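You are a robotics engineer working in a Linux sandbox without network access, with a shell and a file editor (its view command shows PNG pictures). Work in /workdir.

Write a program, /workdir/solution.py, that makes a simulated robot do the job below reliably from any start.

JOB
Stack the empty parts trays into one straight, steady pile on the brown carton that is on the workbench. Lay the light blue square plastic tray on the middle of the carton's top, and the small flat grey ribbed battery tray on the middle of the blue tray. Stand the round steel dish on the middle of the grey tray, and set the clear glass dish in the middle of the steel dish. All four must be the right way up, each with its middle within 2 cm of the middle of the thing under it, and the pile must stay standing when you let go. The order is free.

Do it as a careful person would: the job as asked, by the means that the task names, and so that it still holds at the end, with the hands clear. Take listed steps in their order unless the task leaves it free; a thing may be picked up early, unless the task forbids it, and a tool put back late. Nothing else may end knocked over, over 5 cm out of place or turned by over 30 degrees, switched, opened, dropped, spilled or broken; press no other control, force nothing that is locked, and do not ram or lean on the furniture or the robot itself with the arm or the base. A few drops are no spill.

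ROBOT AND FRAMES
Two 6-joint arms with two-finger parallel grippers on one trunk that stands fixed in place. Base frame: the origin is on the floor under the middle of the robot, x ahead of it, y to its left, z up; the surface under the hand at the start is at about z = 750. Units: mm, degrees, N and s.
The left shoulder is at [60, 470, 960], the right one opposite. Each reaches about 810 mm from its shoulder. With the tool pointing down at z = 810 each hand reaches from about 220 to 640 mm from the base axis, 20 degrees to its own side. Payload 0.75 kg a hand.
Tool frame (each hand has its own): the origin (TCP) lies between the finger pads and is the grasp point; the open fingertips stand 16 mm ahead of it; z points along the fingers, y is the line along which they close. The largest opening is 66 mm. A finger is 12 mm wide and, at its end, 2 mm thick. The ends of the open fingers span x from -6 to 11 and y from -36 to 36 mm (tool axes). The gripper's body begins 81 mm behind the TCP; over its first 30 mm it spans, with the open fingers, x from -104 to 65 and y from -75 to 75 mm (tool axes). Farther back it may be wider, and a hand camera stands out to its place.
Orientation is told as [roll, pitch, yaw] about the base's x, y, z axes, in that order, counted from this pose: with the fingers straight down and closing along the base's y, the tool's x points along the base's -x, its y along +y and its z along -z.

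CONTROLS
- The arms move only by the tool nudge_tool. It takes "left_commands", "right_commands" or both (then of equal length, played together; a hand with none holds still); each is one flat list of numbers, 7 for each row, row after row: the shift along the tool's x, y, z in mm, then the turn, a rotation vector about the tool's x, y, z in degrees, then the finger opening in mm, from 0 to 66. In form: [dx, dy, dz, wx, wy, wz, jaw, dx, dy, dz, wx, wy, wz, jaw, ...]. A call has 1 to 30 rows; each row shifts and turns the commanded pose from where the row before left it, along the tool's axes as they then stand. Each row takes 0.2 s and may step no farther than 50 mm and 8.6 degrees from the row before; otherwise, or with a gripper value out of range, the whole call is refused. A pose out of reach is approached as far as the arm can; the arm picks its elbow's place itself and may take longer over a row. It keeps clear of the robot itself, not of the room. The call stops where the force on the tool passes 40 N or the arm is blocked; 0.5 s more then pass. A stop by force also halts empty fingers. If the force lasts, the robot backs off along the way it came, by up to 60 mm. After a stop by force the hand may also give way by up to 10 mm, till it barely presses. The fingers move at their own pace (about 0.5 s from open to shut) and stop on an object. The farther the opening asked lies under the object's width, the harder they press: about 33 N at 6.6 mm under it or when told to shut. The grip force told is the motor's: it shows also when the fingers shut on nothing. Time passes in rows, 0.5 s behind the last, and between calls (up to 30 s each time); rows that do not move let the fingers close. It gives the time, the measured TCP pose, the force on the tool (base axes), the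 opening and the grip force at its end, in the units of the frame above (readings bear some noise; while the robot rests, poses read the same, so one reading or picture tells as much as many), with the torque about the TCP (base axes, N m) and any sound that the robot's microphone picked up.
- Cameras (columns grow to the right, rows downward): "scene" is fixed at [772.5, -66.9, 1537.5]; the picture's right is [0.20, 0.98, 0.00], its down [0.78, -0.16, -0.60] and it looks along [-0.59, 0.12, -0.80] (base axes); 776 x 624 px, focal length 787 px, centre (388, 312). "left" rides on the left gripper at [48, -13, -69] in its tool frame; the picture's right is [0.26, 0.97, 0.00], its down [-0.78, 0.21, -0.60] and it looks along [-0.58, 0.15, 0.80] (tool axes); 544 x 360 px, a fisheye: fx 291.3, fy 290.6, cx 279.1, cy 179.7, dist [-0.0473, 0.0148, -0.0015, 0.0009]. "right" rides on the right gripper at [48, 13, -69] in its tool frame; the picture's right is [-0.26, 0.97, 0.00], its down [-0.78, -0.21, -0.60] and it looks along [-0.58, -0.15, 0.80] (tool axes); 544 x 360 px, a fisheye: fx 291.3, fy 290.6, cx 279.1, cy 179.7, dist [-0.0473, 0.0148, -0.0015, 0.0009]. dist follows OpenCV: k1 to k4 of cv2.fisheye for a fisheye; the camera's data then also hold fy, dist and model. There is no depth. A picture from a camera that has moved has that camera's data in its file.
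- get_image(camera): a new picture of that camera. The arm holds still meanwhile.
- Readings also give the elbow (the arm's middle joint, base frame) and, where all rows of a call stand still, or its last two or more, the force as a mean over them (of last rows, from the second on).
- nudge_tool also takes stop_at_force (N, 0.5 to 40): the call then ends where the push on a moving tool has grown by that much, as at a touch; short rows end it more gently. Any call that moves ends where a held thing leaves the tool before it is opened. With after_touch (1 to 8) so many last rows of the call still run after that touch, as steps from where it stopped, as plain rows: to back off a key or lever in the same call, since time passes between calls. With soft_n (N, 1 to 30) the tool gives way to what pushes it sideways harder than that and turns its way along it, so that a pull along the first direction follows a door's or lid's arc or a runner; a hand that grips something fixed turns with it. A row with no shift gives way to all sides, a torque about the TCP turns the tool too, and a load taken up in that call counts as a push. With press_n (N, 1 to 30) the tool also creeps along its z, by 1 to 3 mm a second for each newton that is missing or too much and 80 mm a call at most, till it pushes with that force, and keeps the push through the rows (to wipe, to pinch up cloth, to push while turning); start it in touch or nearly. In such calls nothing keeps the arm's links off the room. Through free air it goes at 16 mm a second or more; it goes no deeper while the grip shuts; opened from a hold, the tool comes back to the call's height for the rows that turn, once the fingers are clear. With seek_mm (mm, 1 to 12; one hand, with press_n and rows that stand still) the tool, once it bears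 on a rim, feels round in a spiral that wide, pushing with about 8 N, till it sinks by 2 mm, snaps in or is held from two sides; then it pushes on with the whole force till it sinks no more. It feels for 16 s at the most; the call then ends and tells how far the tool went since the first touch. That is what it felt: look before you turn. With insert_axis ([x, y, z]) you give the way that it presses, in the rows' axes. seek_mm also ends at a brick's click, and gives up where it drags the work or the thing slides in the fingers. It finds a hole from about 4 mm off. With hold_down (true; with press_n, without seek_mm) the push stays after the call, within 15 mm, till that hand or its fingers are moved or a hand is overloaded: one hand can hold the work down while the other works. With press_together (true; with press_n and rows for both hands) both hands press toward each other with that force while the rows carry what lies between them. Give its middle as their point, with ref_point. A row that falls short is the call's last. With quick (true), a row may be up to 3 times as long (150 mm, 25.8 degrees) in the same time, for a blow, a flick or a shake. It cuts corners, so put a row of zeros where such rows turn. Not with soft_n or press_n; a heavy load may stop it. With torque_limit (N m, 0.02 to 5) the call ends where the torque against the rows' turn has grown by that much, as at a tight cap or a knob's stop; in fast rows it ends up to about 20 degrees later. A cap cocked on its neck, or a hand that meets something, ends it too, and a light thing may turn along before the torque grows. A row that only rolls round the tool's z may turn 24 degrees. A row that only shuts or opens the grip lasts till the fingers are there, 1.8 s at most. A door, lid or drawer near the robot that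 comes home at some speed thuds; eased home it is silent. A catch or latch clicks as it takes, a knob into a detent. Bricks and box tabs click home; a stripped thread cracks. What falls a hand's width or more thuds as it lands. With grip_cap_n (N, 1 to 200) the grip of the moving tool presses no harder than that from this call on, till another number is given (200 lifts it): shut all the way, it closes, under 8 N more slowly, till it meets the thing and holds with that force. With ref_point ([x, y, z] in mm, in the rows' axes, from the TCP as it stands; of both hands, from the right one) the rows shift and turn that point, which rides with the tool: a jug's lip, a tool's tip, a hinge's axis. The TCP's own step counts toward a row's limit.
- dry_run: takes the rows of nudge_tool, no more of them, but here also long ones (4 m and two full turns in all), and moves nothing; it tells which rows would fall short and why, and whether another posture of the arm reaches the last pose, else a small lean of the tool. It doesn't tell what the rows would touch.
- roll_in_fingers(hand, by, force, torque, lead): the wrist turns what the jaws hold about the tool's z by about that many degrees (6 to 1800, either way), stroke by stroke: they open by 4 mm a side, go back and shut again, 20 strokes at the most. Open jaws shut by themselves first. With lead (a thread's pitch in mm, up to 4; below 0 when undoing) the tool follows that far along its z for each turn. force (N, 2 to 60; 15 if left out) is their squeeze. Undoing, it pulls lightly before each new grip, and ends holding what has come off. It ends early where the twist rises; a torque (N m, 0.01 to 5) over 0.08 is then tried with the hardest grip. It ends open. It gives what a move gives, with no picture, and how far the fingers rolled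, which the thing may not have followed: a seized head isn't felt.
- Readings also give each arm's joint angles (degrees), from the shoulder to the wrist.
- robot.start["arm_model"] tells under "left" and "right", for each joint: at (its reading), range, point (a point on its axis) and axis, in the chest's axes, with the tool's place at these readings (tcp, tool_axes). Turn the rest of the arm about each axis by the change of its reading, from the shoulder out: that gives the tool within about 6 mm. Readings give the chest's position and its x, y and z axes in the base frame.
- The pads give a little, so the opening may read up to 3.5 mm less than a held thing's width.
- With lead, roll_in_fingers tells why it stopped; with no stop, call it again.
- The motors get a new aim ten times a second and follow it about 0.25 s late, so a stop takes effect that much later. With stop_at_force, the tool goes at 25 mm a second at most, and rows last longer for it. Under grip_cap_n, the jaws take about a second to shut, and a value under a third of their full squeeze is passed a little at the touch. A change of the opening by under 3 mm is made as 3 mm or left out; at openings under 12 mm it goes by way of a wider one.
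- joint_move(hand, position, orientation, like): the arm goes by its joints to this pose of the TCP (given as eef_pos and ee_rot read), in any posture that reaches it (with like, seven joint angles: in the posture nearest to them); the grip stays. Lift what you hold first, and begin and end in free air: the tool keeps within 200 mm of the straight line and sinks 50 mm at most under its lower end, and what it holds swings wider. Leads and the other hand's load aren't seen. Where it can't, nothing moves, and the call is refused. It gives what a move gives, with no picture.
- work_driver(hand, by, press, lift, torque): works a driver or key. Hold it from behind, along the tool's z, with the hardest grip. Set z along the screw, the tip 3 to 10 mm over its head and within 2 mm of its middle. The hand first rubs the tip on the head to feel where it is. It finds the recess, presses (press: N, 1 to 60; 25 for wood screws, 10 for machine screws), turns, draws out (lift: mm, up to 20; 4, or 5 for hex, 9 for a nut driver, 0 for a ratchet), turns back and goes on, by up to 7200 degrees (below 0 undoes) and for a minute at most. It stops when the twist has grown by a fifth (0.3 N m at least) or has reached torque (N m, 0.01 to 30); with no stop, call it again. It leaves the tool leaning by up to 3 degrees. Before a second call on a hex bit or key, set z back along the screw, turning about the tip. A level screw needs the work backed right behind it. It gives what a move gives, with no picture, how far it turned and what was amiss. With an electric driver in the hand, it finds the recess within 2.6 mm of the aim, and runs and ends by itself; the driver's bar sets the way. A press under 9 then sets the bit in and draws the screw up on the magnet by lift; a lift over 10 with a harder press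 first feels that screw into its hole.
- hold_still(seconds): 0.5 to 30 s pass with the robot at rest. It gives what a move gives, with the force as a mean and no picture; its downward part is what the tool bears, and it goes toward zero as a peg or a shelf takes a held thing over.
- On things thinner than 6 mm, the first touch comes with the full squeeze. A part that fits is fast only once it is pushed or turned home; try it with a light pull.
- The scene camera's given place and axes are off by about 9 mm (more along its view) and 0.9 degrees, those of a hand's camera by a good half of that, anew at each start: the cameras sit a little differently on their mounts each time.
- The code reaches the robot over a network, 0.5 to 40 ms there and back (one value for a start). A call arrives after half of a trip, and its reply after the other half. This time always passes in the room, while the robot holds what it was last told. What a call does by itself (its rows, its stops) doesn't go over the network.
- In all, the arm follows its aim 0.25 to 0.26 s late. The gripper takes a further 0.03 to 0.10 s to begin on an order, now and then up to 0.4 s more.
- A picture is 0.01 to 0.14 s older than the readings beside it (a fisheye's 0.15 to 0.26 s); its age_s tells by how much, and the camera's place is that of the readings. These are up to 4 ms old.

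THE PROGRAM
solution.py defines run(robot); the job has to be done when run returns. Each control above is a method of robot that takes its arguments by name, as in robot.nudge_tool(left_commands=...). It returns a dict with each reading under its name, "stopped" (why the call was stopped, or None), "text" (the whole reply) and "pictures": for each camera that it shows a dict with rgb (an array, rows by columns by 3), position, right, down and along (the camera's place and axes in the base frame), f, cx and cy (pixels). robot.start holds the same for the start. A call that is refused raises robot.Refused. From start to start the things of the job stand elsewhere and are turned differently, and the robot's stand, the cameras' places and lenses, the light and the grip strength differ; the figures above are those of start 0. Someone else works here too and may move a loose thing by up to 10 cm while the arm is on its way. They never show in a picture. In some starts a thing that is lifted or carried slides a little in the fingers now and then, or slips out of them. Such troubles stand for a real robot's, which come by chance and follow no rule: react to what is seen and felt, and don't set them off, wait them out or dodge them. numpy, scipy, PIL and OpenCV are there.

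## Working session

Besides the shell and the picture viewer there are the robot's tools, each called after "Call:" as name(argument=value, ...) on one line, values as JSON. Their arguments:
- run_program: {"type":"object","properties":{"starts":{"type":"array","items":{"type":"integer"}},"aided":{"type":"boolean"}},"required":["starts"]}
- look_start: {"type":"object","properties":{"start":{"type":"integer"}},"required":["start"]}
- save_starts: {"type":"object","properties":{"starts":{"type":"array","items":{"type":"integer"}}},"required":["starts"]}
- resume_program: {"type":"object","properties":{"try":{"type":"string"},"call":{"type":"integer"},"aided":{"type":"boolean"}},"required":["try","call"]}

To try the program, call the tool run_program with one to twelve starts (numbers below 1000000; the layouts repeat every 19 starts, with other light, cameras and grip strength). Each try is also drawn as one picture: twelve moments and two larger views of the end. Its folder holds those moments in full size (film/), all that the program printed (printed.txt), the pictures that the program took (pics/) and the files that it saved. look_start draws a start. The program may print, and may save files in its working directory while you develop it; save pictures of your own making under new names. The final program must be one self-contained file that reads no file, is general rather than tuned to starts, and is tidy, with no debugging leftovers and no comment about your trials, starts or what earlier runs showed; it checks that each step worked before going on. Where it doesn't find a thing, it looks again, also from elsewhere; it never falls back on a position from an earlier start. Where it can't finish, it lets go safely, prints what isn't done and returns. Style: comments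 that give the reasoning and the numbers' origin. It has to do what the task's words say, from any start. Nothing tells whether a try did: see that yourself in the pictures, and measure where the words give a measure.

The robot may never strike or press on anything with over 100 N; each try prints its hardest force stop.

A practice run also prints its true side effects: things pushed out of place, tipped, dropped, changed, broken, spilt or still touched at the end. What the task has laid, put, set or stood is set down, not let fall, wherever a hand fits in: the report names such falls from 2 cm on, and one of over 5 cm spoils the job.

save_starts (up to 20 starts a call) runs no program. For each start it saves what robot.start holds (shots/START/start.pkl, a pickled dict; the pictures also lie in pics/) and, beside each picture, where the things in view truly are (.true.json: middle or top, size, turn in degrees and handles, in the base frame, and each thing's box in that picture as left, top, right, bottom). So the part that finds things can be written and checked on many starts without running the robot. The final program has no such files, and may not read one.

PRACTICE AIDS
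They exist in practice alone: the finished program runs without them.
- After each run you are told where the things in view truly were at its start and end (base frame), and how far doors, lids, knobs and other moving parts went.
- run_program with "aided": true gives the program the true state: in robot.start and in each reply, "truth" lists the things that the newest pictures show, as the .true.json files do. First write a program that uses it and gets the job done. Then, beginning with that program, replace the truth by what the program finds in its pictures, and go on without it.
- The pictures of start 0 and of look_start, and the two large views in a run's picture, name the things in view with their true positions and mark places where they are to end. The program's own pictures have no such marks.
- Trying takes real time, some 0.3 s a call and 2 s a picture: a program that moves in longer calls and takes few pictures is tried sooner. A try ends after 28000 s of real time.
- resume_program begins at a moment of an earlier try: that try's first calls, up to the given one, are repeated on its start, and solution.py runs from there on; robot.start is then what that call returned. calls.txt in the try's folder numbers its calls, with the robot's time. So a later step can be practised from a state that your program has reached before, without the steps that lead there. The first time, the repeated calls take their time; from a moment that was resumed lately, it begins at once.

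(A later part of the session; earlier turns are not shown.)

```bash
cd /workdir && sed -n 521,1030p solution.py
```

```text
def search(view, thing, place, guesses, load=()):
    """The plausible fits of the thing near these poses; load is what stands on it, as points in its own frame."""
    # Height and tilt are never fixed, because the camera's own pose is off. The glass's faint rim says little on
    # tilt, so where it must stand level it is held to that.
    tilt, steepest = (10, 40) if place.askew else (0.7 if thing is GLASS else 3, 12)

    def attempt(pose, reach):
        for reaches in ((reach, 8, 5), (3, 2)):
            belief = believe(level(*pose.p[:2], place.z, pose.yaw), (12, 12, 8, tilt, tilt, 6))
            rest = view.without(*(pose(body) for body in load))
            found = fit(rest, lambda eye: thing.edges(eye, place.ground), thing.blur, belief, pose, reaches)
            pose = found.pose
        return found

    def plausible(found):
        rest = view.without(*(found.pose(body) for body in load))
        in_reach = (WORKSPACE[0] < found.pose.p[:2]).all() and (found.pose.p[:2] < WORKSPACE[1]).all()
        return (in_reach and found.seen > 0.4 and found.pose.tilt < steepest
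                and (place.ground == PILE or has_its_colour(rest, thing, found.pose)))

    if place.askew:
        guesses = guesses + [pose.moved((0, 0, 0, *(20 * way), 0)) for pose in guesses[:3] for way in COMPASS]
    fits = list(filter(plausible, (attempt(pose, reach) for pose in guesses for reach in (8, 20))))
    if fits:
        # The best one may have caught on a neighbouring edge, so fit again from beside, before and behind it.
        best = max(fits, key=quality).pose
        best = best if place.askew else level(*best.p, best.yaw)
        ray = 0.06 * (best.p - view.camera.p)
        again = best, *around(best, 7), best.moved(ray), best.moved(-ray)
        fits += filter(plausible, (attempt(pose, 10) for pose in again))
    return [found for found in fits if found.score > 0.35]


def is_bare(view, centre, radius):
    """Whether nothing but wood shows in that circle on the bench, shadows aside."""
    points = np.vstack([circle(r, 0, n=int(r * 2))[:, :3] for r in np.arange(3, radius, 3)]) + centre
    seen = view.tints_at(points)
    if len(seen) < 0.8 * len(points):
        return False
    odd = ~view.is_wood(seen) | (seen[:, 0] < np.median(seen[:, 0]) - 0.45)
    return odd.mean() < 0.01


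# ---------------------------------------------------------------------------------------------------------------------
# An arm

# Corners of one finger in the tool frame with the jaws shut, as measured in the hand camera's picture, and of the
# gripper's body and camera as the robot's description gives them.
TIP_NEAR, TIP_FAR, TIP_BACK = (8.5, 0, 15.3), (-1.4, 0, 15.3), (8.5, 1.7, 15.3)
BACK_EDGE, FAR_EDGE = (14.3, 14.8, -14), (-15.4, 3.9, -24)
FINGER_WEDGE = [TIP_NEAR, TIP_FAR, TIP_BACK, BACK_EDGE, FAR_EDGE, (18, 25, -34), (16, 2, -34), (-28, 6, -60)]
FINGER_ROOT = [(x, y, z) for x, z in ((22, -31), (29, -40), (28, -56), (0, -60)) for y in (1, 14, 27)]
HAND_BODY = ([(x, y, -81) for x in (-35, 35) for y in (-75, -40, 0, 40, 75)]
             + [(x, y, -81) for x in (-104, 65) for y in (-30, 30)] + [(48, 0, -60), (40, 0, -140)])

# Shoulder to wrist with the elbow still bent by 40 degrees. On a straighter arm the joints' friction alone reads as
# the 40 N that stop a move.
REACH = 578


def on_finger(points, opening, side):
    return (np.array(points, float) + [0, opening / 2, 0]) * [1, side, 1]


class Arm:
    """Keeps three things apart: the commanded pose, the joints as they are read (q), and the tool as it truly is."""

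    JOINTS = [0, 1, 3, 4, 5, 6]     # of the seven that are told, the third never moves
    # Aim minus reading at which each joint comes to rest after a move to smaller, and to larger, angles: friction,
    # and at the shoulder the arm's weight. These are measured means; each arm refines them as it moves.
    LAG = np.array([[-0.2, -1.8, -0.4, 0.05, -0.35, -0.3], [0.1, 0.65, 0.5, 0.35, 0.2, 0.1]])

    def __init__(self, robot, side):
        self.robot, self.side = robot, side
        self.sign = 1 if side == 'left' else -1
        model = robot.start['arm_model'][side]
        chest = Pose(np.transpose(robot.start['chest axes']), robot.start['chest position'])
        self.home = np.array(model['at'])[self.JOINTS]
        self.points = chest(np.array(model['point'])[self.JOINTS])
        self.axes = np.array(model['axis'])[self.JOINTS] @ chest.R.T
        self.axes /= np.linalg.norm(self.axes, axis=1, keepdims=True)
        self.home_tool = chest @ Pose(Rotation.from_matrix(np.transpose(model['tool_axes'])).as_matrix(), model['tcp'])
        self.shoulder = self.points[1]
        self.links = np.linalg.norm(np.diff([*self.points[[1, 2, 4]], self.home_tool.p], axis=0), axis=1)
        self.lag = self.LAG.copy()
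        # True minus read angles: some degrees, most of it in the wrist, yet only about 6 mm at the fingertips.
        self.bias = np.zeros(6)
        J = self.forward(self.home)[1]
        self.bias_cov = np.linalg.inv(np.diag(np.array([1.5, 1.5, 1.5, 3, 2, 3.5]) ** -2) + J[:3].T @ J[:3] / 6 ** 2)
        self.read(robot.start)
        self.command = self.forward(self.q)[0]
        self.jaw = 66
        self.mount = self.find_mount(robot.start['pictures'][side])
        self.wood = np.zeros(3)
        self.wood = self.view(robot.start['pictures'][side]).bench_tint()

    def forward(self, q):
        """The tool's pose at these joint angles, and its Jacobian."""
        so_far, points, axes = Pose(np.eye(3), np.zeros(3)), [], []
        for point, axis, angle in zip(self.points, self.axes, q - self.home):
            points.append(so_far(point))
            axes.append(so_far.R @ axis)
            R = turn(axis * angle)
            so_far = so_far @ Pose(R, point - R @ point)
        tool = so_far @ self.home_tool
        return tool, np.hstack([np.radians(np.cross(axes, tool.p - points)), axes]).T

    def inverse(self, pose, q):
        """The joint angles for the pose, in the posture of q."""
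        for _ in range(40):
            tool, J = self.forward(q)
            error = pose.minus(tool)
            if np.abs(error).max() < 0.01:
                break
            step = np.linalg.solve(J.T @ J + 0.01 * np.eye(6), J.T @ error)
            q = q + step * min(1, 15 / np.abs(step).max())
        return q

    def wrist(self, tool):
        """The wrist's centre as seen from the shoulder."""
        return tool.p - self.links[2] * tool.R[:, 2] - self.shoulder

    def azimuth(self, point):
        return np.degrees(np.arctan2(*(point - self.shoulder)[1::-1]))

    def posture(self, tool):
        """Distance from shoulder to wrist, and the forearm's roll, the wrist's bend and the hand's spin."""
        wrist = self.wrist(tool)
        distance = np.linalg.norm(wrist)
        upper, fore, _ = self.links
        droop = np.arccos(np.clip((fore ** 2 + distance ** 2 - upper ** 2) / (2 * fore * distance), -1, 1))
        forearm = Rotation.from_euler('ZY', [np.arctan2(wrist[1], wrist[0]), droop - np.arcsin(wrist[2] / distance)])
        hand = Rotation.from_matrix(tool.R[:, ::-1] * [1, 1, -1])
        return (distance, *(forearm.inv() * hand).as_euler('XYX', degrees=True))

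    def within_reach(self, tool, reach):
        wrist = self.wrist(tool)
        return tool.moved(wrist * min(0, reach / np.linalg.norm(wrist) - 1))

    def read(self, reply):
        # The angles are told to a tenth of a degree, a millimetre at the tool, so they are refined from its pose.
        R = Rotation.from_euler('xyz', reply[self.side + '_ee_rot'], degrees=True).as_matrix() @ DOWN
        joints = np.array(reply[self.side + '_joint angles'])[self.JOINTS]
        self.q = self.inverse(Pose(R, reply[self.side + '_eef_pos']), joints)
        self.opening = reply[self.side + '_width']

    @property
    def tool(self):
        return self.forward(self.q + self.bias)[0]

    def send(self, pose, jaw=None, speed=120, rest=1):
        """Takes the commanded pose straight to pose, in rows of 0.2 s and at most 6 degrees, then rests some rows."""
        self.jaw = self.jaw if jaw is None else jaw
        shift, spin = pose.p - self.command.p, turn_of(self.command.R.T @ pose.R)
        n = int(max(1, np.ceil(np.linalg.norm(shift) / (0.2 * speed)), np.ceil(np.linalg.norm(spin) / 6)))
        rows = [[*(self.command.R @ turn(spin * i / n)).T @ shift / n, *spin / n, self.jaw] for i in range(n)]
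        rows += [[0] * 6 + [self.jaw]] * rest
        for i in range(0, len(rows), 30):
            flat = [float(v) for row in rows[i:i + 30] for v in row]
            reply = self.robot.nudge_tool(**{self.side + '_commands': flat})
            self.read(reply)
            if reply['stopped']:
                self.command = self.forward(self.q)[0]
                raise Trouble(f"the {self.side} arm's move ended early ({reply['stopped']})")
        self.command = pose

    def move(self, pose, jaw=None, speed=120, within=None, touching=False):
        """Brings the true tool to pose, correcting up to four times if it has to come within some mm of it.

        Each joint is aimed beyond its goal by its lag for the way it has to go. If it fell short, its aim is moved
        on by what is missing; if it is nearly there (about 0.5 mm at the tool), it is left alone. A move that may
        end in a touch says nothing about the lag, and its push is kept.
        """
        pose = self.within_reach(pose, REACH + 10)
        goal = self.inverse(pose, self.q + self.bias) - self.bias
        aim, joints, way = self.inverse(self.command, self.q), np.arange(6), np.full(6, -1)
        for _ in range(5 if within else 1):
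            start, error, before = self.q, goal - self.q, way
            way = (error > 0).astype(int)
            fresh = np.where(way == before, aim + error, goal + self.lag[way, joints])
            aim = np.where(np.abs(error) > [0.04, 0.05, 0.08, 0.15, 0.15, 0.3], fresh, aim)
            self.send(self.forward(aim)[0], jaw, speed)
            if not touching:
                # Only joints that really ran are learnt from. The bounds keep an unforeseen touch from being
                # taken for friction, and the aim from winding up against it.
                lag = np.clip(aim - self.q, self.LAG[way, joints] - 0.9, self.LAG[way, joints] + 0.9)
                self.lag[way, joints] += 0.5 * (lag - self.lag[way, joints]) * (np.abs(self.q - start) > 0.8)
                aim = self.q + np.clip(aim - self.q, self.LAG[0] - 1.3, self.LAG[1] + 1.3)
                self.command = self.forward(aim)[0]
            if within and np.linalg.norm(self.tool.p - pose.p) < within:
                break

    def set_jaw(self, jaw):
        """Waits a second, since the fingers may begin 0.5 s late and need 0.5 s."""
        self.send(self.command, jaw, rest=4)

    def relax(self):
        """Takes the spring load out of the joints by commanding the very pose that they have."""
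        self.send(self.forward(self.q)[0], speed=40)

    def unwind(self):
        """Turns the last joint to the middle of its range of 175 degrees either way."""
        self.send(self.forward(self.inverse(self.command, self.q) * [1, 1, 1, 1, 1, 0])[0])

    def view(self, picture):
        tool = self.tool
        fingers = [tool(on_finger(part, self.opening, s)) for part in (FINGER_WEDGE, FINGER_ROOT) for s in (1, -1)]
        return View(picture, tool @ self.mount, self.wood).without(*fingers)

    def look(self):
        return self.view(self.robot.get_image(camera=self.side)['pictures'][self.side])

    def find_mount(self, picture):
        """The camera's true pose in the tool frame, from where the open fingers show in its picture.

        The told place is off by about 5 mm along each axis, so the fits begin out to three times that.
        """
        lines = (TIP_BACK, BACK_EDGE), (TIP_NEAR, TIP_FAR), (TIP_FAR, FAR_EDGE)
        edges = np.vstack([segment(*on_finger(line, self.opening, s), step=1.5) for line in lines for s in (1, -1)])
        told = self.tool.inv() @ camera_of(picture)
        view, belief = View(picture, told), believe(level(0, 0, 0), (9, 9, 9, 0.4, 0.4, 0.4))
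        fits = [fit(view, lambda eye: edges, 0.3, belief, level(*start), (24, 12, 6, 3, 2))
                for start in itertools.product((-15, -5, 5, 15), repeat=3)]
        return max(fits, key=lambda found: found.score).pose.inv() @ told

    def learn_level(self, view, found, z, yaw=None):
        """Corrects the bias by a thing that is known to stand level at height z (and turned by yaw, if given).

        This is a Kalman step; a measurement that is far off is trusted less. Returns the thing's corrected pose.
        """
        tool, J = self.forward(self.q + self.bias)
        n = 3 if yaw is None else 4
        H = np.vstack([J[2] + np.radians(np.cross(J[3:].T, found.pose.p - tool.p))[:, 2], J[3:]])[:n]
        error = level(*found.pose.p[:2], z, found.pose.yaw if yaw is None else yaw).minus(found.pose)[2:2 + n]
        cov = self.bias_cov + 0.15 ** 2 * np.eye(6)     # the bias drifts with posture and load
        noise = (np.linalg.inv(found.weight)[2:, 2:] + np.diag([1.5, 0.5, 0.5, 1.5]) ** 2)[:n, :n]
        noise *= max(1, error @ np.linalg.solve(H @ cov @ H.T + noise, error) / 12)
        gain = cov @ H.T @ np.linalg.inv(H @ cov @ H.T + noise)
        self.bias = self.bias + gain @ error
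        self.bias_cov = cov - gain @ H @ cov
        view.camera = self.tool @ self.mount
        pose = self.tool @ tool.inv() @ found.pose
        return level(*pose.p[:2], z, pose.yaw)


# ---------------------------------------------------------------------------------------------------------------------
# Choosing arm and grasp. Costs are scaled so that each term is 1 where it begins to matter; inf is impossible.

LEANS = (5, 14, 22, 29, 35, 41, 47)         # of the hand along the wall: it reaches farther, but grips less deeply
PLATFORM_FRONT, PLATFORM_TOP = 185, 850     # x and z of the plate on which the arms stand, with 15 mm to spare

# tool is the tool's pose in the thing's frame, way_out the direction up the wall in which the fingers come and go.
Grasp = namedtuple('Grasp', 'arm grip tool way_out')
Plan = namedtuple('Plan', 'cost grasp goal')
NO_PLAN = Plan(np.inf, None, None)


def grasps(arm, grip, lean, back):
    """One grasp for each of the grip's walls."""
    roll = turn([arm.sign * grip.slope, 0, 0])
    R = roll @ turn([0, -lean, 0]) @ DOWN
    for angle, distance in grip.walls:
        # The middle of the part of the pads that bears goes on the wall, their lowest corner to the tips' height.
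        p = [-back, -arm.sign * distance, 0] - R @ [3.5, 0, 15.3 - grip.depth / 2]
        p[2] = grip.tip - min((R @ TIP_NEAR)[2], (R @ TIP_FAR)[2])
        side = level(0, 0, 0, angle)
        yield Grasp(arm, grip, side @ Pose(R, p), side.R @ roll[:, 2])


def wrist_is_free(roll, bend, spin):
    """Well inside the joints' ranges, and not so straight that the forearm would have to whirl round."""
    return abs(roll) < 100 and bend > 18 and abs(spin) < 150


def strain(arm, tool):
    distance, roll, bend, spin = arm.posture(tool)
    if distance > REACH or not wrist_is_free(roll, bend, spin):
        return np.inf
    return (max(0, distance - 500) / 55) ** 2 + (max(0, 40 - bend) / 15) ** 2 + (roll / 80) ** 2 + (spin / 110) ** 2


def crowding(tool, opening, obstacles):
    """The cost of the hand coming nearer than 25 mm to the platform, the bench or another thing."""
    points = tool(np.vstack([HAND_BODY, *(on_finger(FINGER_WEDGE + FINGER_ROOT, opening, s) for s in (1, -1))]))
    gaps = [np.maximum(points[:, 0] - PLATFORM_FRONT, points[:, 2] - PLATFORM_TOP),
            points[:len(HAND_BODY), 2] - BENCH - 10]
    gap = np.concatenate(gaps + [thing.gap(pose, points) for thing, pose in obstacles]).min()
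    return np.inf if gap < 3 else (max(0, 25 - gap) / 10) ** 2


def grasp_cost(thing, pose, grasp, where):
    """The cost of having the thing in this grasp at pose, and 50 mm over it. What lies under it is no obstacle."""
    tool = pose @ grasp.tool
    cost = strain(grasp.arm, tool)
    if cost == np.inf:
        return cost
    beside = [(other, at) for other, at in where.items() if other is not thing and at.beside(pose) > 40]
    return (cost + strain(grasp.arm, tool.raised(50))) / 2 + crowding(tool, grasp.grip.opening, beside)


def easy_way(arm, first, last):
    """Whether the straight way between two tool poses keeps the wrist bent and its joints in range."""
    height = max(first.p[2], last.p[2]) + 40
    first, last = (tool.raised(height - tool.p[2]) for tool in (first, last))
    way = last.minus(first)
    return all(wrist_is_free(*arm.posture(first.moved(part * way))[1:]) for part in (0.2, 0.4, 0.6, 0.8))


def distaste(grasp, failed):
    """A grasp like one that has failed costs more, so that the same mishap is not repeated for ever."""
    return sum(0.7 for other in failed if other.arm is grasp.arm and other.grip is grasp.grip
               and np.linalg.norm(other.tool.minus(grasp.tool)[3:]) < 25)


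def dip(pose, grasp):
    """A thing that lies askew is not taken by its low side, where the fingers would reach into the layer below."""
    return max(0, pose.p[2] + grasp.tool.p[2] - (pose @ grasp.tool).p[2]) / 2


def best_plan(arms, thing, start, goals, where, failed=()):
    """The cheapest way to take the thing from start to one of the goals; arms and goals each come with a cost."""
    best = NO_PLAN
    for (rank, grip), (arm, handicap), lean in itertools.product(enumerate(thing.grips), arms.items(), LEANS):
        for back in grip.backs:
            awkward = 3 * rank + handicap + (lean / 28) ** 2 + (grip.backs[0] - back) / 5
            picks = [(awkward + grasp_cost(thing, start, grasp, where) + dip(start, grasp) + distaste(grasp, failed),
                      grasp) for grasp in grasps(arm, grip, lean, back) if awkward < best.cost]
            for (cost, grasp), (goal, extra) in itertools.product(sorted(picks, key=lambda pick: pick[0])[:3], goals):
                if cost + extra < best.cost:
                    total = cost + extra + grasp_cost(thing, goal, grasp, where)
                    if total < best.cost and easy_way(arm, start @ grasp.tool, goal @ grasp.tool):
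                        best = Plan(total, grasp, goal)
    return best


def seats(thing, under):
    """The poses in which the thing sits on the middle of the one under it, which has the pose given."""
    # The grey tray, 84 mm long, fits into the blue one (96 x 82 mm inside) only lengthwise.
    yaws = (under.yaw + 90, under.yaw - 90) if thing is GREY else under.yaw + np.arange(0, 360, 15)
    return [level(*under.p[:2], under.p[2] + thing.under.seat, yaw) for yaw in yaws]


def look_pose(arm, point, distance, swing):
    """A tool pose that has the point at that distance from the camera, clear of the fingers.

    The hand leans forward as far as it must to reach, or back so far that the platform is out of the way and does
    not hide the bench within 60 mm of the point.
    """
    def leaning(lean):
        R = turn([0, 0, arm.azimuth(point) + swing * arm.sign]) @ turn([0, -lean, 0]) @ DOWN
        return Pose(R, point - R @ (arm.mount.p + distance * np.array([-0.4, 0.1 * arm.sign, 0.91])))

    def drawback(tool):
        x, _, z = (tool @ arm.mount).p
        hidden = (PLATFORM_FRONT - x) * (PLATFORM_TOP - BENCH) / max(z - PLATFORM_TOP, 1)
        return (max(0, np.linalg.norm(arm.wrist(tool)) - REACH + 15) + 10 * crowding(tool, 66, [])
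                + max(0, hidden - max(0, point[0] - 60 - PLATFORM_FRONT)))

    return arm.within_reach(min(map(leaning, (10, 20, 30, 40, 0, -10, -20)), key=drawback), REACH - 15)


# ---------------------------------------------------------------------------------------------------------------------
# The job

TRIES = 12                  # for each layer: room for several mishaps, a search, and a detour over a free spot
ON_PILE = BENCH + 45        # higher than the reel, lower than the carton
PINCH = level(3.5, 0, 12)   # where the pads bear, in the tool frame; a held thing slides and turns about this


class Hold:
    """A thing in the fingers. taken (as it was gripped or last slid) and pose (as last seen) are in the tool frame."""

    def __init__(self, thing, origin, grasp, taken):
        self.thing, self.origin, self.grasp = thing, origin, grasp
        self.arm, self.grip = grasp.arm, grasp.grip
        self.taken = self.pose = taken
        self.score = 0.7
        self.view = None

    def is_empty(self):
        """Whether the jaws have run on, because the thing has slipped out."""
        return self.arm.opening < self.grip.width[0]


def merit(sighting):
    """A fit's quality, less 0.004 for each millimetre that it lies over or under its support."""
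    found, z = sighting
    return quality(found) - 0.004 * abs(found.pose.p[2] - z)


class Job:
    def __init__(self, robot):
        self.robot = robot
        self.arms = [Arm(robot, side) for side in ('left', 'right')]
        self.either = dict.fromkeys(self.arms, 0)
        self.where = {}             # thing -> pose where it was last seen or left
        self.pile = [CARTON]        # the layers that are in place
        self.handled = set()        # these are no longer where they stood at the start
        self.astray = {}            # thing -> where it slipped out or was left on the pile; it may lie askew near there
        self.lost = set()           # these have to be searched for
        self.failed = []            # grasps of the present layer that have not worked out
        self.in_vain = []           # places to which the hand has gone for the present layer without getting it
        self.searches = dict.fromkeys(ORDER, 0)     # of the whole bench, that came to nothing
        self.scene_shift = None     # how far the scene camera is off from the hands' cameras
        self.held = None
        self.tries = dict.fromkeys(ORDER, 0)

    def layers(self):
        """The pile, and whatever lies on it or leans against it that has yet to be put right."""
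        def on_pile(thing):
            pose = self.where[thing]
            return pose.p[2] > ON_PILE or (pose.tilt > 3 and self.touches_carton(thing, pose))

        loose = [thing for thing in ORDER[len(self.pile):] if not (self.held and thing is self.held.thing)]
        return self.pile + [thing for thing in loose if thing in self.where and on_pile(thing)]

    def touches_carton(self, thing, pose):
        return CARTON.gap(self.where[CARTON], thing.body(pose)).min() < 5

    # Moving about.

    def skyline(self):
        """The highest top on the bench; at least that of the blue tray on its reel, seen or not."""
        tops = [thing.body(pose)[:, 2].max() for thing, pose in self.where.items()
                if not (self.held and thing is self.held.thing)]
        return max([BENCH + REEL.height + BLUE.height] + tops)

    def travel(self, arm, pose, jaw=None):
        """Up, across and down, 30 mm over everything: the arm may sag by 10 mm and what it holds may droop."""
        hang = arm.tool.p[2] - self.held.thing.body(arm.tool @ self.held.pose)[:, 2].min() if self.held else 20
        swings_over_platform = min(arm.tool.p[0], pose.p[0]) < PLATFORM_FRONT + 100
        top = max(self.skyline(), PLATFORM_TOP - 15 if swings_over_platform else BENCH)
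        height = max(top + hang + 30, min(arm.tool.p[2], pose.p[2]))
        speed = 110 if self.held else 200
        if arm.tool.beside(pose) > 25 or np.abs(pose.minus(arm.tool)[3:]).max() > 15:
            if arm.tool.p[2] < height - 5:
                arm.move(arm.tool.raised(height - arm.tool.p[2]), speed=80, within=8)
            if not self.held and abs(arm.q[5]) > 30 and not easy_way(arm, arm.tool, pose):
                arm.unwind()        # or the shortest turn may run into that joint's stop
            if pose.p[2] < height - 5:
                arm.move(pose.raised(height - pose.p[2]), jaw, speed)
                speed = 80
        arm.move(pose, jaw, speed)

    def park(self, arm):
        """To its own side, out of the way of the other arm and of the scene camera.

        A camera that stands beside the bench looks right across that place, so on its side the arm swings outward.
        """
        pose = Pose(DOWN, [310, 400 * arm.sign, 960])
        x, y, _ = self.robot.start['pictures']['scene']['position']
        if arm.shoulder[0] < x < 700 and y * arm.sign > 450:
            pose = Pose(turn([0, 0, 50 * arm.sign]) @ DOWN, [190, 640 * arm.sign, 980])
        if arm.tool.beside(pose) > 30 and not (self.held and self.held.arm is arm):
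            self.travel(arm, pose, 66)

    def look_at(self, arm, point, distance, swing=0):
        self.park(next(other for other in self.arms if other is not arm))
        self.travel(arm, look_pose(arm, np.array(point, float), distance, swing), 66)
        return arm.look()

    def arm_near(self, y):
        return self.arms[int(y < 0)]

    # Finding things.

    def scene(self, reply=None):
        picture = (reply or self.robot.get_image(camera='scene'))['pictures']['scene']
        view = View(picture, camera_of(picture).moved((0, 0, 0) if self.scene_shift is None else self.scene_shift))
        view.wood = view.bench_tint()
        return view

    def sightings(self, view, thing):
        """(fit, height of its support) for everything in the picture that may be this thing, best first."""
        places = [Place(BENCH), Place(BENCH + REEL.height)] if thing is BLUE else [Place(BENCH)]
        if thing in self.astray:
            # It may be on the pile, on a neighbour (25 to 50 mm high) or leaning on one, but not above where it was
            # lost. It can have hit the carton from as far off as their two radii and the arm's run after a stop.
            lost_at = self.astray[thing]
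            places += [Place(self.where[layer].p[2] + layer.seat, near(self.where[layer], layer.radius),
                             WOOD if layer is CARTON else PILE, True)
                       for layer in self.pile if lost_at.beside(self.where[CARTON]) < CARTON.radius + thing.radius + 40]
            places += [Place(BENCH + height, near(lost_at, 110), UNKNOWN, True) for height in (14, 32)]
            places = [place for place in places if place.z < lost_at.p[2] + 15]
        # The pile hides part of the carton, but its blue tray is easy to spot and tells where the carton is.
        load = {layer: self.where[CARTON].inv() @ self.where[layer] for layer in self.layers()[1:] if thing is CARTON}
        bodies = [layer.body(pose) for layer, pose in load.items()]
        found, last = [], self.where.get(thing)
        for place in places:
            z = place.z
            guesses = list(likely_poses(view, thing, z, place.region))
            if last and abs(last.p[2] - z) < (12 if place.askew else 4):
                # Near its last place, also allow for the camera being 15 mm higher or lower than it is thought.
                guesses.append(last)
                guesses += [at for off in (-15, 0, 15) for at in likely_poses(view, thing, z + off, near(last, 60), 2)]
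            if BLUE in load:
                guesses += [pose @ load[BLUE].inv() for pose in likely_poses(view, BLUE, z + CARTON.height)]
            found += [(candidate, z) for candidate in search(view, thing, place, guesses, bodies)]
        if thing is CARTON and not self.astray and not self.searches[thing]:    # nothing can have got onto it yet
            found = [pair for pair in found if is_bare_carton(view, pair[0].pose)]
        # What the hand has twice gone to in vain may be something else that only looks like the thing.
        found = [pair for pair in found if thing in self.pile
                 or sum(pair[0].pose.beside(place) < 40 for place in self.in_vain) < 2]
        return sorted(found, key=merit, reverse=True)

    def note(self, thing, pose):
        """Keeps the pose; of the yaws that look alike it takes the one nearest to the yaw so far."""
        before = self.where.get(thing, pose)
        turned = before.yaw - pose.yaw
        pose = pose @ level(0, 0, 0, wrap(turned) - (0 if thing.round else wrap(turned, 180)))
```

```bash
cd /workdir && sed -n 1031,1533p solution.py
```

```text
        if thing is CARTON:
            self.shift_pile(pose @ before.inv())
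        if thing is BLUE and thing not in self.handled and pose.p[2] > BENCH + 30:
            self.where[REEL] = level(*pose.p[:2], BENCH)
        self.where[thing] = pose

    def shift_pile(self, shift, lowest=0):
        for layer in self.where.keys() & self.layers()[lowest:]:
            self.where[layer] = shift @ self.where[layer]

    def survey(self, thing, *views):
        """Notes roughly where the thing is, by the picture that shows it best; False unless it leaves little doubt."""
        sightings = [pair for view in views for pair in self.sightings(view, thing)]
        if not sightings:
            return False
        found, z = max(sightings, key=merit)
        self.note(thing, level(*found.pose.p[:2], z, found.pose.yaw))
        return found.score > 0.58

    def search_views(self):
        """The scene camera with both arms out of its way, then the hands' cameras over the bench, middle first."""
        for arm in self.arms:
            self.park(arm)
        yield self.scene()
        for ys in ((0, 150, 300), (-150, -300), (450,), (-450,)):
            for x, y in itertools.product((320, 480, 230), ys):
                yield self.look_at(self.arm_near(y), (x, y, BENCH), 320)

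    def find(self, thing):
        """Searches till a likely place is borne out from close by. From afar, a weak score is worth a look."""
        checked = []
        for i, view in enumerate(self.search_views()):
            for found, z in self.sightings(view, thing):
                if found.score > (0.5 if i else 0.35) and all(found.pose.beside(other) > 40 for other in checked):
                    checked.append(found.pose)
                    self.note(thing, level(*found.pose.p[:2], z, found.pose.yaw))
                    if self.inspect(self.arm_near(found.pose.p[1]), thing):
                        return True
        self.lost.add(thing)
        self.searches[thing] += 1
        self.in_vain = []           # since it is nowhere else, those places deserve another try
        return False

    def settle(self, arm, view, thing, found, z, yaw=None):
        """Notes the thing's pose from a close view. What is known to stand level also corrects the arm's readings."""
        if thing in self.astray:
            self.note(thing, found.pose if found.pose.tilt > 3 else level(*found.pose.p, found.pose.yaw))
        elif thing is GLASS:    # its rim is too faint to learn from
            self.note(thing, level(*found.pose.p[:2], z))
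        else:
            self.note(thing, arm.learn_level(view, found, z, yaw))

    def convinces(self, thing, found, z, second_look):
        """Whether a fit in a close view, on a support of height z, is surely the thing.

        The carton, and a tray that lies flat on the pile, are partly hidden or have little contrast. Shadows on the
        wood can score 0.55 as the carton, though, so less than that will do only where the carton is expected.
        For all else the bar is higher, since a loop of cord, a circuit board or the other dish's rim can score 0.6.
        The bars come down when the whole bench has shown nothing better.
        """
        eased = 0.05 * self.searches[thing]
        if thing is CARTON and thing in self.lost:
            return found.score > max(0.48, 0.6 - eased)
        if thing is CARTON or (not thing.round and z > ON_PILE and found.pose.tilt < 10):
            return found.score > (0.48 if second_look else 0.6)
        return found.score > max(0.55, 0.65 - eased)

    def inspect(self, arm, thing, swing=0):
        """Measures the thing with the hand's camera from close by; returns that view, or None if it is not there.

        If it does not show, the hand looks once more from farther off and from another side. If it shows far from
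        the middle of the picture, or the camera turns out to be tilted, it is looked at afresh.
        """
        missed = False
        for looks in range(1, 6):
            before = self.where[thing]
            top = before.p + [0, 0, thing.height]
            view = self.look_at(arm, top, 150 + 1.25 * thing.radius + 80 * missed, swing + 25 * missed)
            sure = [(found, z) for found, z in self.sightings(view, thing) if self.convinces(thing, found, z, missed)]
            if not sure and missed:
                break
            missed = not sure
            if missed:
                continue
            found, z = sure[0]
            # Of a thing that has stayed in place, the yaw is known too, and shows how the hand is truly turned.
            turned = wrap(before.yaw - found.pose.yaw, 180)
            untouched = not thing.round and abs(turned) < 10 and found.pose.beside(before) < 45
            self.settle(arm, view, thing, found, z, found.pose.yaw + turned if untouched else None)
            step = (self.where[thing].p - before.p) * [1, 1, 0]
            if self.scene_shift is None and thing is CARTON and np.linalg.norm(step) < 50:
                self.scene_shift = step
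                for other in set(self.where) - {thing} - self.handled:
                    self.where[other] = self.where[other].moved(step)
            if np.linalg.norm(step) < 45 and (found.pose.tilt < 3 or looks > 1):
                self.lost.discard(thing)
                return view
        self.lost.add(thing)
        return None

    def inspect_pile(self, arm):
        """Measures every layer that shows. Unless the top one sits well from one of two sides, it is to be redone."""
        layers = self.layers()
        for swing in (0, -25):
            view = self.inspect(arm, CARTON, swing) or self.find(CARTON) and self.inspect(arm, CARTON, swing)
            if not view:
                raise Trouble('the pile cannot be checked, as the carton is not seen')
            for i, layer in enumerate(self.pile[1:], 1):
                rest = view.without(*(upper.body(self.where[upper]) for upper in layers[i + 1:]))
                pose, tilt = self.where[layer], 4 if layer is GLASS else 0.9
                found = track(rest, layer, believe(pose, (4, 4, 2, tilt, tilt, 3)), PILE, around(pose, 6))
                # Of a covered grey tray only the corners show, which is too little to go by.
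                top, plain = layer is layers[-1], found.score > 0.6 and found.seen > 0.35 and layer is not GREY
                if self.sits_well(layer, found) if top else plain:
                    self.shift_pile(level(*found.pose.p[:2], pose.p[2], found.pose.yaw) @ pose.inv(), i)
                    if top:
                        return
            if layers != self.pile or self.pile == [CARTON]:
                return
        top = self.pile.pop()
        raise Trouble(f'the {top} does not sit well on the {top.under}')

    def sits_well(self, thing, found):
        """Within half of the 20 mm allowed, at its height, and level; the glass may lean a little in the steel's flare.

        Since each new grip is a risk too, 16 mm will do from the third try on.
        """
        under = self.where[thing.under]
        slack = 1 if self.tries[thing] < 3 else 1.6
        off, high = found.pose.beside(under), found.pose.p[2] - under.p[2] - thing.under.seat
        return (found.score > 0.45 and off < 10 * slack and abs(high) < 5 * slack
                and found.pose.tilt < (8 if thing is GLASS else 4.5) * slack)

    # Planning.

    def seat_goals(self, thing):
        """The thing's seats with their costs. The blue tray's yaw fixes that of the grey one, so it also bears the
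        cost of bringing that; and it had best lie square with the carton, as every sixth seat does."""
        goals = seats(thing, self.where[thing.under])
        if thing is not BLUE or GREY not in self.where:
            return [(goal, 0) for goal in goals]
        onward = [best_plan(self.either, GREY, self.where[GREY], [(seat, 0) for seat in seats(GREY, goal)], self.where)
                  for goal in goals[:12]]   # the other twelve look the same
        return [(goal, min(onward[i % 12].cost, 9) + 1.5 * (i % 6 > 0)) for i, goal in enumerate(goals)]

    def free_spots(self, thing, near):
        """Places on the bench with room for the thing and a finger, nearest first."""
        view = self.scene()
        spots = [np.array([x, y, BENCH]) for x in range(250, 560, 20) for y in range(-400, 401, 20)]
        taken = []
        for spot in sorted(spots, key=lambda spot: np.linalg.norm(spot[:2] - near)):
            if (all(np.linalg.norm(spot - other) > 50 for other in taken)
                    and all(other.gap(at.raised(BENCH - at.p[2]), [spot])[0] > thing.radius + 25
                            for other, at in self.where.items() if other is not thing)
                    and is_bare(view, spot, thing.radius + 15)):
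                taken.append(spot)
                yield spot

    def plan(self, thing, arms):
        """Straight to the pile, unless that takes both a stretched arm and a steep lean (together a cost of 6.5).

        Then it may be better to go by way of a free spot in front of the robot, where either arm can take over.
        """
        start, goals = self.where[thing], self.seat_goals(thing)
        direct = best_plan(arms, thing, start, goals, self.where, self.failed)
        if direct.cost - min(extra for _, extra in goals) < 6.5:
            return direct
        stops = []
        for spot in itertools.islice(self.free_spots(thing, (330, 0)), 4):
            for yaw in range(0, 180, 180 if thing.round else 30):
                onward = best_plan(self.either, thing, level(*spot, yaw), goals, self.where).cost
                if onward < direct.cost - 2:
                    stops += [(level(*spot, yaw + more), onward) for more in range(0, 360, 30 if thing.round else 180)]
        detour = best_plan(arms, thing, start, stops, self.where, self.failed)
        return detour if detour.cost < direct.cost + 2 else direct

    # Taking and holding.

    def pick(self, thing, grasp):
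        """Steers the fingertips by sight to 5 mm over the wall, goes down astride it, pinches it and lifts."""
        arm, grip = grasp.arm, grasp.grip
        ground = PILE if self.where[thing].p[2] > ON_PILE else UNKNOWN if thing in self.astray else WOOD
        # If a try at this very place has failed before, the thing has not been moved; it only shows poorly here.
        least = Thing.sure if any(self.where[thing].beside(place) < 10 for place in self.in_vain) else thing.sure
        self.in_vain.append(self.where[thing])     # till it has worked

        def above(gap):
            pose = self.where[thing]
            return (pose @ grasp.tool).moved(pose.R @ grasp.way_out * (grip.depth + gap))

        self.travel(arm, above(18), grip.opening)
        for gap in (18, 5, 5, 5):
            if gap < 18:
                arm.move(above(gap), speed=40, within=1.5)
            view, pose = arm.look(), self.where[thing]
            tilt = 3 if thing in self.astray else 0.5 if thing is GLASS else 1.5
            found = track(view, thing, believe(pose, (7, 7, 3, tilt, tilt, 3)), ground, around(pose, 8))
            if found.score < least or spread(found.weight) > 3 or found.pose.beside(pose) > 22:
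                raise Trouble(f'the {thing} is no longer under the hand')
            self.settle(arm, view, thing, found, pose.p[2])
            if gap == 5 and arm.tool.beside(above(gap)) < 3:
                break
        if np.abs(arm.tool.minus(above(5))).max() > 9:      # mm or degrees; the open fingers have about that much room
            raise Trouble(f'the hand does not get over the {thing}')
        # The aim lies 1.5 mm deep, because friction lets the arm stop short by about that much.
        goal = above(-grip.depth - 1.5)
        arm.move(goal, speed=30, touching=True)
        if arm.tool.p[2] > goal.p[2] + 4 + grip.depth / 3:
            raise Trouble(f'the fingers did not get down beside the wall of the {thing}')
        arm.set_jaw(grip.shut)
        self.handled.add(thing)
        # The jaws centre the thing between them, but how deep they have it is as it came out.
        taken = grasp.tool.inv()
        taken.p[2] = (arm.tool.inv() @ self.where[thing]).p[2]
        self.held = Hold(thing, self.where[thing], grasp, taken)
        if not grip.width[0] < arm.opening < grip.width[1]:
            self.let_go(self.held.origin.p[2])
            raise Trouble(f'the fingers shut to {arm.opening:.1f} mm, which is not the {thing}')
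        arm.move(arm.tool.raised(22), speed=40, within=8)
        self.confirm_hold()
        self.in_vain = []

    def check_hold(self, ground=UNKNOWN):
        """Measures how the thing sits in the fingers now, and keeps the view; False if it is not seen there.

        It is taken to sit as it was gripped unless the picture clearly fits better if it has slid, which it can do
        along the pads (x and z) and about the line of closing (y). A poor fit may come from its moving just then,
        so the hand waits and looks again, and is content with less each time.
        """
        held = self.held
        for least in (held.score - 0.15, 0.55, 0.45):
            if held.is_empty():
                break
            view, tool = held.arm.look(), held.arm.tool
            pinch, taken = tool @ PINCH, tool @ held.taken
            firm = track(view, held.thing, believe(taken, (2.5, 0.7, 1.5, 2, 1.5, 1), pinch), ground, [])
            slides = [pinch @ level(0, 0, 0).moved((x, 0, z, 0, angle, 0)) @ PINCH.inv() @ held.taken
                      for x, z, angle in itertools.product((-6, 0, 6), (0, 5), (-12, 0, 12))]
            slid = track(view, held.thing, believe(taken, (5, 1, 4, 4, 6, 2), pinch), ground,
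                         slides if firm.score < held.score - 0.08 else [firm.pose])
            found = slid if slid.score > firm.score + 0.06 else firm
            if found.score > least:
                held.pose, held.score = tool.inv() @ found.pose, max(found.score, 0.7)
                held.taken = held.pose if found is slid else held.taken
                held.view = view
                return True
            held.arm.set_jaw(held.grip.shut)
        return False

    def confirm_hold(self):
        if not self.check_hold():
            raise Trouble(f'the {self.held.thing} is not seen in the fingers')

    def over(self, goal, height):
        """The tool's pose that has the held thing level at that height over its goal."""
        return goal.raised(height) @ self.held.pose.inv()

    def choose_goal(self, goals):
        """The goal that is most comfortable with the present grasp, and whether it is in reach (else the first)."""
        arm, grasp = self.held.arm, self.held.grasp._replace(tool=self.held.pose.inv())
        costs = [grasp_cost(self.held.thing, goal, grasp, self.where) + extra
                 if easy_way(arm, arm.tool, self.over(goal, 0)) else np.inf for goal, extra in goals]
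        return goals[np.argmin(costs)][0], min(costs) < np.inf

    # Setting down.

    def marks(self):
        """The layers by which the pile is sighted, each with the last view less whatever covers that layer."""
        held = self.held
        for mark in {BLUE: [CARTON], GLASS: [BLUE, STEEL]}.get(held.thing, [BLUE, CARTON]):
            covers = [layer.body(self.where[layer]) for layer in self.pile[self.pile.index(mark) + 1:]]
            if mark is not STEEL:   # that is seen through the glass
                covers.append(held.thing.body(held.arm.tool @ held.pose))
            yield mark, held.view.without(*covers)

    def sight_pile(self, weight):
        """Corrects the pile's place by a new picture; returns the new weight, or None if the picture disagrees.

        The pictures on the way down add up, since one alone may show the pile's edges in only one direction.
        Between them the readings drift by about a millimetre.
        """
        self.confirm_hold()
        fixed = False
        for mark, view in self.marks():
            if mark is CARTON and fixed:
                break
            before = self.where[mark]
            belief = Belief(before, loosened(weight, (1.2, 1.2, 1, 0.3, 0.3, 0.5)))
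            found = track(view, mark, belief, PILE, around(before, 7))
            if found.seen > 0.08 and found.score > mark.sure:
                self.shift_pile(level(*found.pose.p[:2], before.p[2], found.pose.yaw) @ before.inv())
                weight, fixed = found.weight, spread(found.weight) < 2
            elif found.seen > 0.08 and not fixed:
                return None
        return weight

    def vantage(self, goal, poor):
        """A tool pose 50 mm over the goal, but so far aside that the held thing leaves the pile's edges in view.

        It keeps away from the poor poses, from which the pile did not show: there the hand's shadow may lie on it.
        """
        arm, thing = self.held.arm, self.held.thing
        mark = CARTON if thing is BLUE else BLUE
        blind = self.held.view.without(thing.body(self.held.view.camera @ arm.mount.inv() @ self.held.pose))

        def shown(pile):
            """The share of the edges in view that runs in the direction in which there are fewest."""
            along = mark.top[blind.free(blind.project(pile(mark.top[:, :3]))), 3:5]
            return np.linalg.eigvalsh(along.T @ along)[0] / len(mark.top)

        def worth(offset):
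            """Half a side in each direction is enough, even if the pile is 10 mm off; then near and easy is best."""
            tool = self.over(goal.moved(offset), 50)
            blind.camera = tool @ arm.mount
            least = min(shown(pile) for pile in around(self.where[mark], 10))
            return (min(least, 0.12) - np.linalg.norm(offset) / 2000 - min(strain(arm, tool), 20) / 200
                    - 0.05 * sum(tool.beside(other) < 45 for other in poor))

        offsets = [(r * np.cos(a), r * np.sin(a), 0) for r in (0, 25, 50, 75) for a in np.radians(range(0, 360, 30))
                   if goal.p[0] + r * np.cos(a) - thing.radius > PLATFORM_FRONT + 15]
        return self.over(goal.moved(max(offsets, key=worth, default=(0, 0, 0))), 50)

    def line_up(self, seat, weight, confirmed):
        """Brings the held thing to 6 mm over the rim below it; False if a picture on the way shows the pile elsewhere.

        seat is in the carton's frame. Once the pile has twice been sighted in the same place (confirmed), a poor
        picture from close over it is put down to the hand's shadow.
        """
        arm, thing = self.held.arm, self.held.thing
        rim = thing.under.height - thing.under.seat
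        for gap in (25, 6, 6, 6, 6):
            close = gap == 6
            arm.move(self.over(self.where[CARTON] @ seat, rim + gap), speed=40 if close else 60,
                     within=1.5 if close else 4)
            sighted = self.sight_pile(weight)
            if sighted is None and not confirmed:
                return False
            weight = weight if sighted is None else sighted
            # What has to go in between walls has 6 mm of room at the least; a third of that is used.
            error = (arm.tool @ self.held.pose).minus(self.where[CARTON] @ seat)
            if close and np.hypot(*error[:2]) < (2 if rim else 3) and np.abs(error[3:]).max() < 3:
                break
        return True

    def lower(self, goal):
        """Lowers the held thing till it stands; returns how far above the goal it has come to rest.

        The force reading is too coarse to feel that, but the arm stays behind its aim. The arm is soft (0.7 N a
        millimetre), so even the deepest aim presses with only some newtons.
        """
        arm = self.held.arm
        for depth in (3, 6, 9):
            aim = self.over(goal, -depth)
            arm.move(aim, speed=30, touching=True)
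            if arm.tool.p[2] > aim.p[2] + 2.5:
                break
        self.check_hold(PILE if goal.p[2] > ON_PILE else UNKNOWN)
        return (arm.tool @ self.held.pose).p[2] - goal.p[2]

    def let_go(self, z):
        """Opens just enough, and draws the fingers out along the wall."""
        arm, thing, grasp = self.held.arm, self.held.thing, self.held.grasp
        pose = arm.tool @ self.held.pose
        if z > ON_PILE:
            self.astray[thing] = pose
        arm.relax()
        arm.set_jaw(arm.opening + grasp.grip.release)
        self.where[thing], self.held = level(*pose.p[:2], z, pose.yaw), None
        arm.move(arm.tool.moved((arm.tool @ grasp.tool.inv()).R @ grasp.way_out * (grasp.grip.depth + 20)), speed=40)

    def survey_pile(self):
        """Goes back the way that the held thing came, so that the scene camera can see where the pile is."""
        before, origin = self.where[CARTON], self.held.origin
        self.travel(self.held.arm, self.over(origin, self.skyline() + 50 - origin.p[2]))
        if not self.survey(CARTON, self.scene()):
            self.note(CARTON, before)
            raise Trouble('the pile is not seen')

    def seat_in_reach(self):
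        """The best seat for the thing as it is held, in the carton's frame."""
        goal, in_reach = self.choose_goal(self.seat_goals(self.held.thing))
        if not in_reach:
            raise Trouble(f'the pile is out of reach as the {self.held.thing} is held')
        return self.where[CARTON].inv() @ goal

    def stack(self, goal):
        """Sets the held thing on the pile, which may have been moved since it was measured.

        The fingers or their shadow may keep the hand's camera from making out the pile. If that happens again after
        the scene camera has shown the pile unmoved, the measurement from before the grip will do: it holds to 4 mm.
        """
        arm, thing, measured = self.held.arm, self.held.thing, self.where[CARTON]
        seat, last_seen, poor, unmoved = measured.inv() @ goal, None, [], False
        for approach in range(5):
            before = self.where[CARTON]
            self.travel(arm, self.vantage(before @ seat, poor))
            weight = self.sight_pile(believe(before, (7, 7, 2, 1, 1, 2)).weight)
            if weight is None or spread(weight) > 4 or self.where[CARTON].beside(before) > 22:
                poor.append(arm.tool)
                self.note(CARTON, before)
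                if not unmoved:
                    self.survey_pile()
                    unmoved = self.where[CARTON].beside(measured) < 15      # the cameras disagree by up to 10 mm
                    if unmoved:
                        self.note(CARTON, measured)
                    else:
                        seat = self.seat_in_reach()
                    continue
                weight, last_seen = believe(before, (4, 4, 2, 1, 1, 2)).weight, before
            confirmed, last_seen = last_seen and self.where[CARTON].beside(last_seen) < 4, self.where[CARTON]
            if self.line_up(seat, weight, confirmed):
                # Heights are seen to about 3 mm, and a grey tray caught on the blue one's wall is only 5.5 mm too
                # high. If it stays in doubt, it is let go and left to the check of the pile.
                goal = self.where[CARTON] @ seat
                if -6 < self.lower(goal) < (4 if thing is GREY and approach < 2 else 6.5):
                    self.let_go(goal.p[2])
                    self.pile.append(thing)
                    return
            unmoved = False
        raise Trouble(f'the {thing} does not go down onto its seat')

    def set_aside(self, goal):
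        """Sets the held thing down at goal, or on the bench if the support that was there has gone."""
        self.travel(self.held.arm, self.over(goal, 20))
        self.check_hold()
        if self.lower(goal) < -6:
            goal = level(*goal.p[:2], BENCH, goal.yaw)
            self.lower(goal)
        self.let_go(goal.p[2])

    def free_hand(self):
        """What a hand still holds goes back where it came from, or to a free spot if that is no place for it."""
        if not self.held:
            return
        thing, origin = self.held.thing, self.held.origin
        if self.held.is_empty():
            self.astray[thing], self.held = self.held.arm.tool @ self.held.pose, None
            self.lost.add(thing)
            self.in_vain = []       # the jaws did have it, so it was no look-alike
            return
        goals = [(origin, 100)]     # so costly that any free spot in reach comes first
        if thing in self.astray or self.touches_carton(thing, origin):
            goals += [(level(*spot, yaw), 0) for spot in itertools.islice(self.free_spots(thing, origin.p[:2]), 6)
                      for yaw in range(0, 360, 30)]
        self.set_aside(self.choose_goal(goals)[0])

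    # The whole.

    def add(self, thing):
        """One try at the next layer, from whatever state the last one has left."""
        self.tries[thing] += 1
        self.free_hand()
        for missing in [other for other in ORDER if other in self.lost]:
            if not self.find(missing) and missing in (CARTON, thing):
                raise Trouble(f'the {missing} is nowhere to be seen')
        # The arm that carries has to see both the pile and the thing itself, since each arm has its own errors. If
        # the close look speaks clearly for the other arm, that takes over, once.
        plan = self.plan(thing, self.either)
        arm = plan.grasp.arm if plan.grasp else self.arm_near(self.where[thing].p[1])
        for loyalty in (1.5, np.inf):
            self.inspect_pile(arm)
            if not self.inspect(arm, thing):
                self.in_vain.append(self.where[thing])
                raise Trouble(f'the {thing} is not where it was last seen')
            plan = self.plan(thing, {other: 0 if other is arm else loyalty for other in self.arms})
            if not plan.grasp:
                raise Trouble(f'neither arm can take the {thing} to the pile')
            if plan.grasp.arm is arm:
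                break
            arm = plan.grasp.arm
        self.failed.append(plan.grasp)      # till it has worked
        self.pick(thing, plan.grasp)
        if plan.goal.p[2] < ON_PILE:
            self.set_aside(plan.goal)
        else:
            self.stack(plan.goal)
            self.inspect_pile(arm)
        self.failed = []

    def attempt(self, step, *arguments):
        try:
            step(*arguments)
        except (Trouble, self.robot.Refused) as trouble:
            print(f'Trouble: {trouble}.')

    def run(self):
        for arm in self.arms:
            self.attempt(self.park, arm)
        views = self.scene(self.robot.start), self.scene()      # the arms hide different things in each
        self.lost = {thing for thing in ORDER if not self.survey(thing, *views)}
        while len(self.pile) < len(ORDER) and self.tries[ORDER[len(self.pile)]] < TRIES:
            self.attempt(self.add, ORDER[len(self.pile)])
        for _ in range(3):          # nothing is held by now, unless the last try has failed
            self.attempt(self.free_hand)
        for arm in self.arms:
            self.attempt(self.park, arm)
        for thing in ORDER[1:]:
            if thing not in self.pile or self.where[thing].beside(self.where[thing.under]) > 20:
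                print(f'Not done: the {thing} is not on the middle of the {thing.under}.')


def run(robot):
    Job(robot).run()
```

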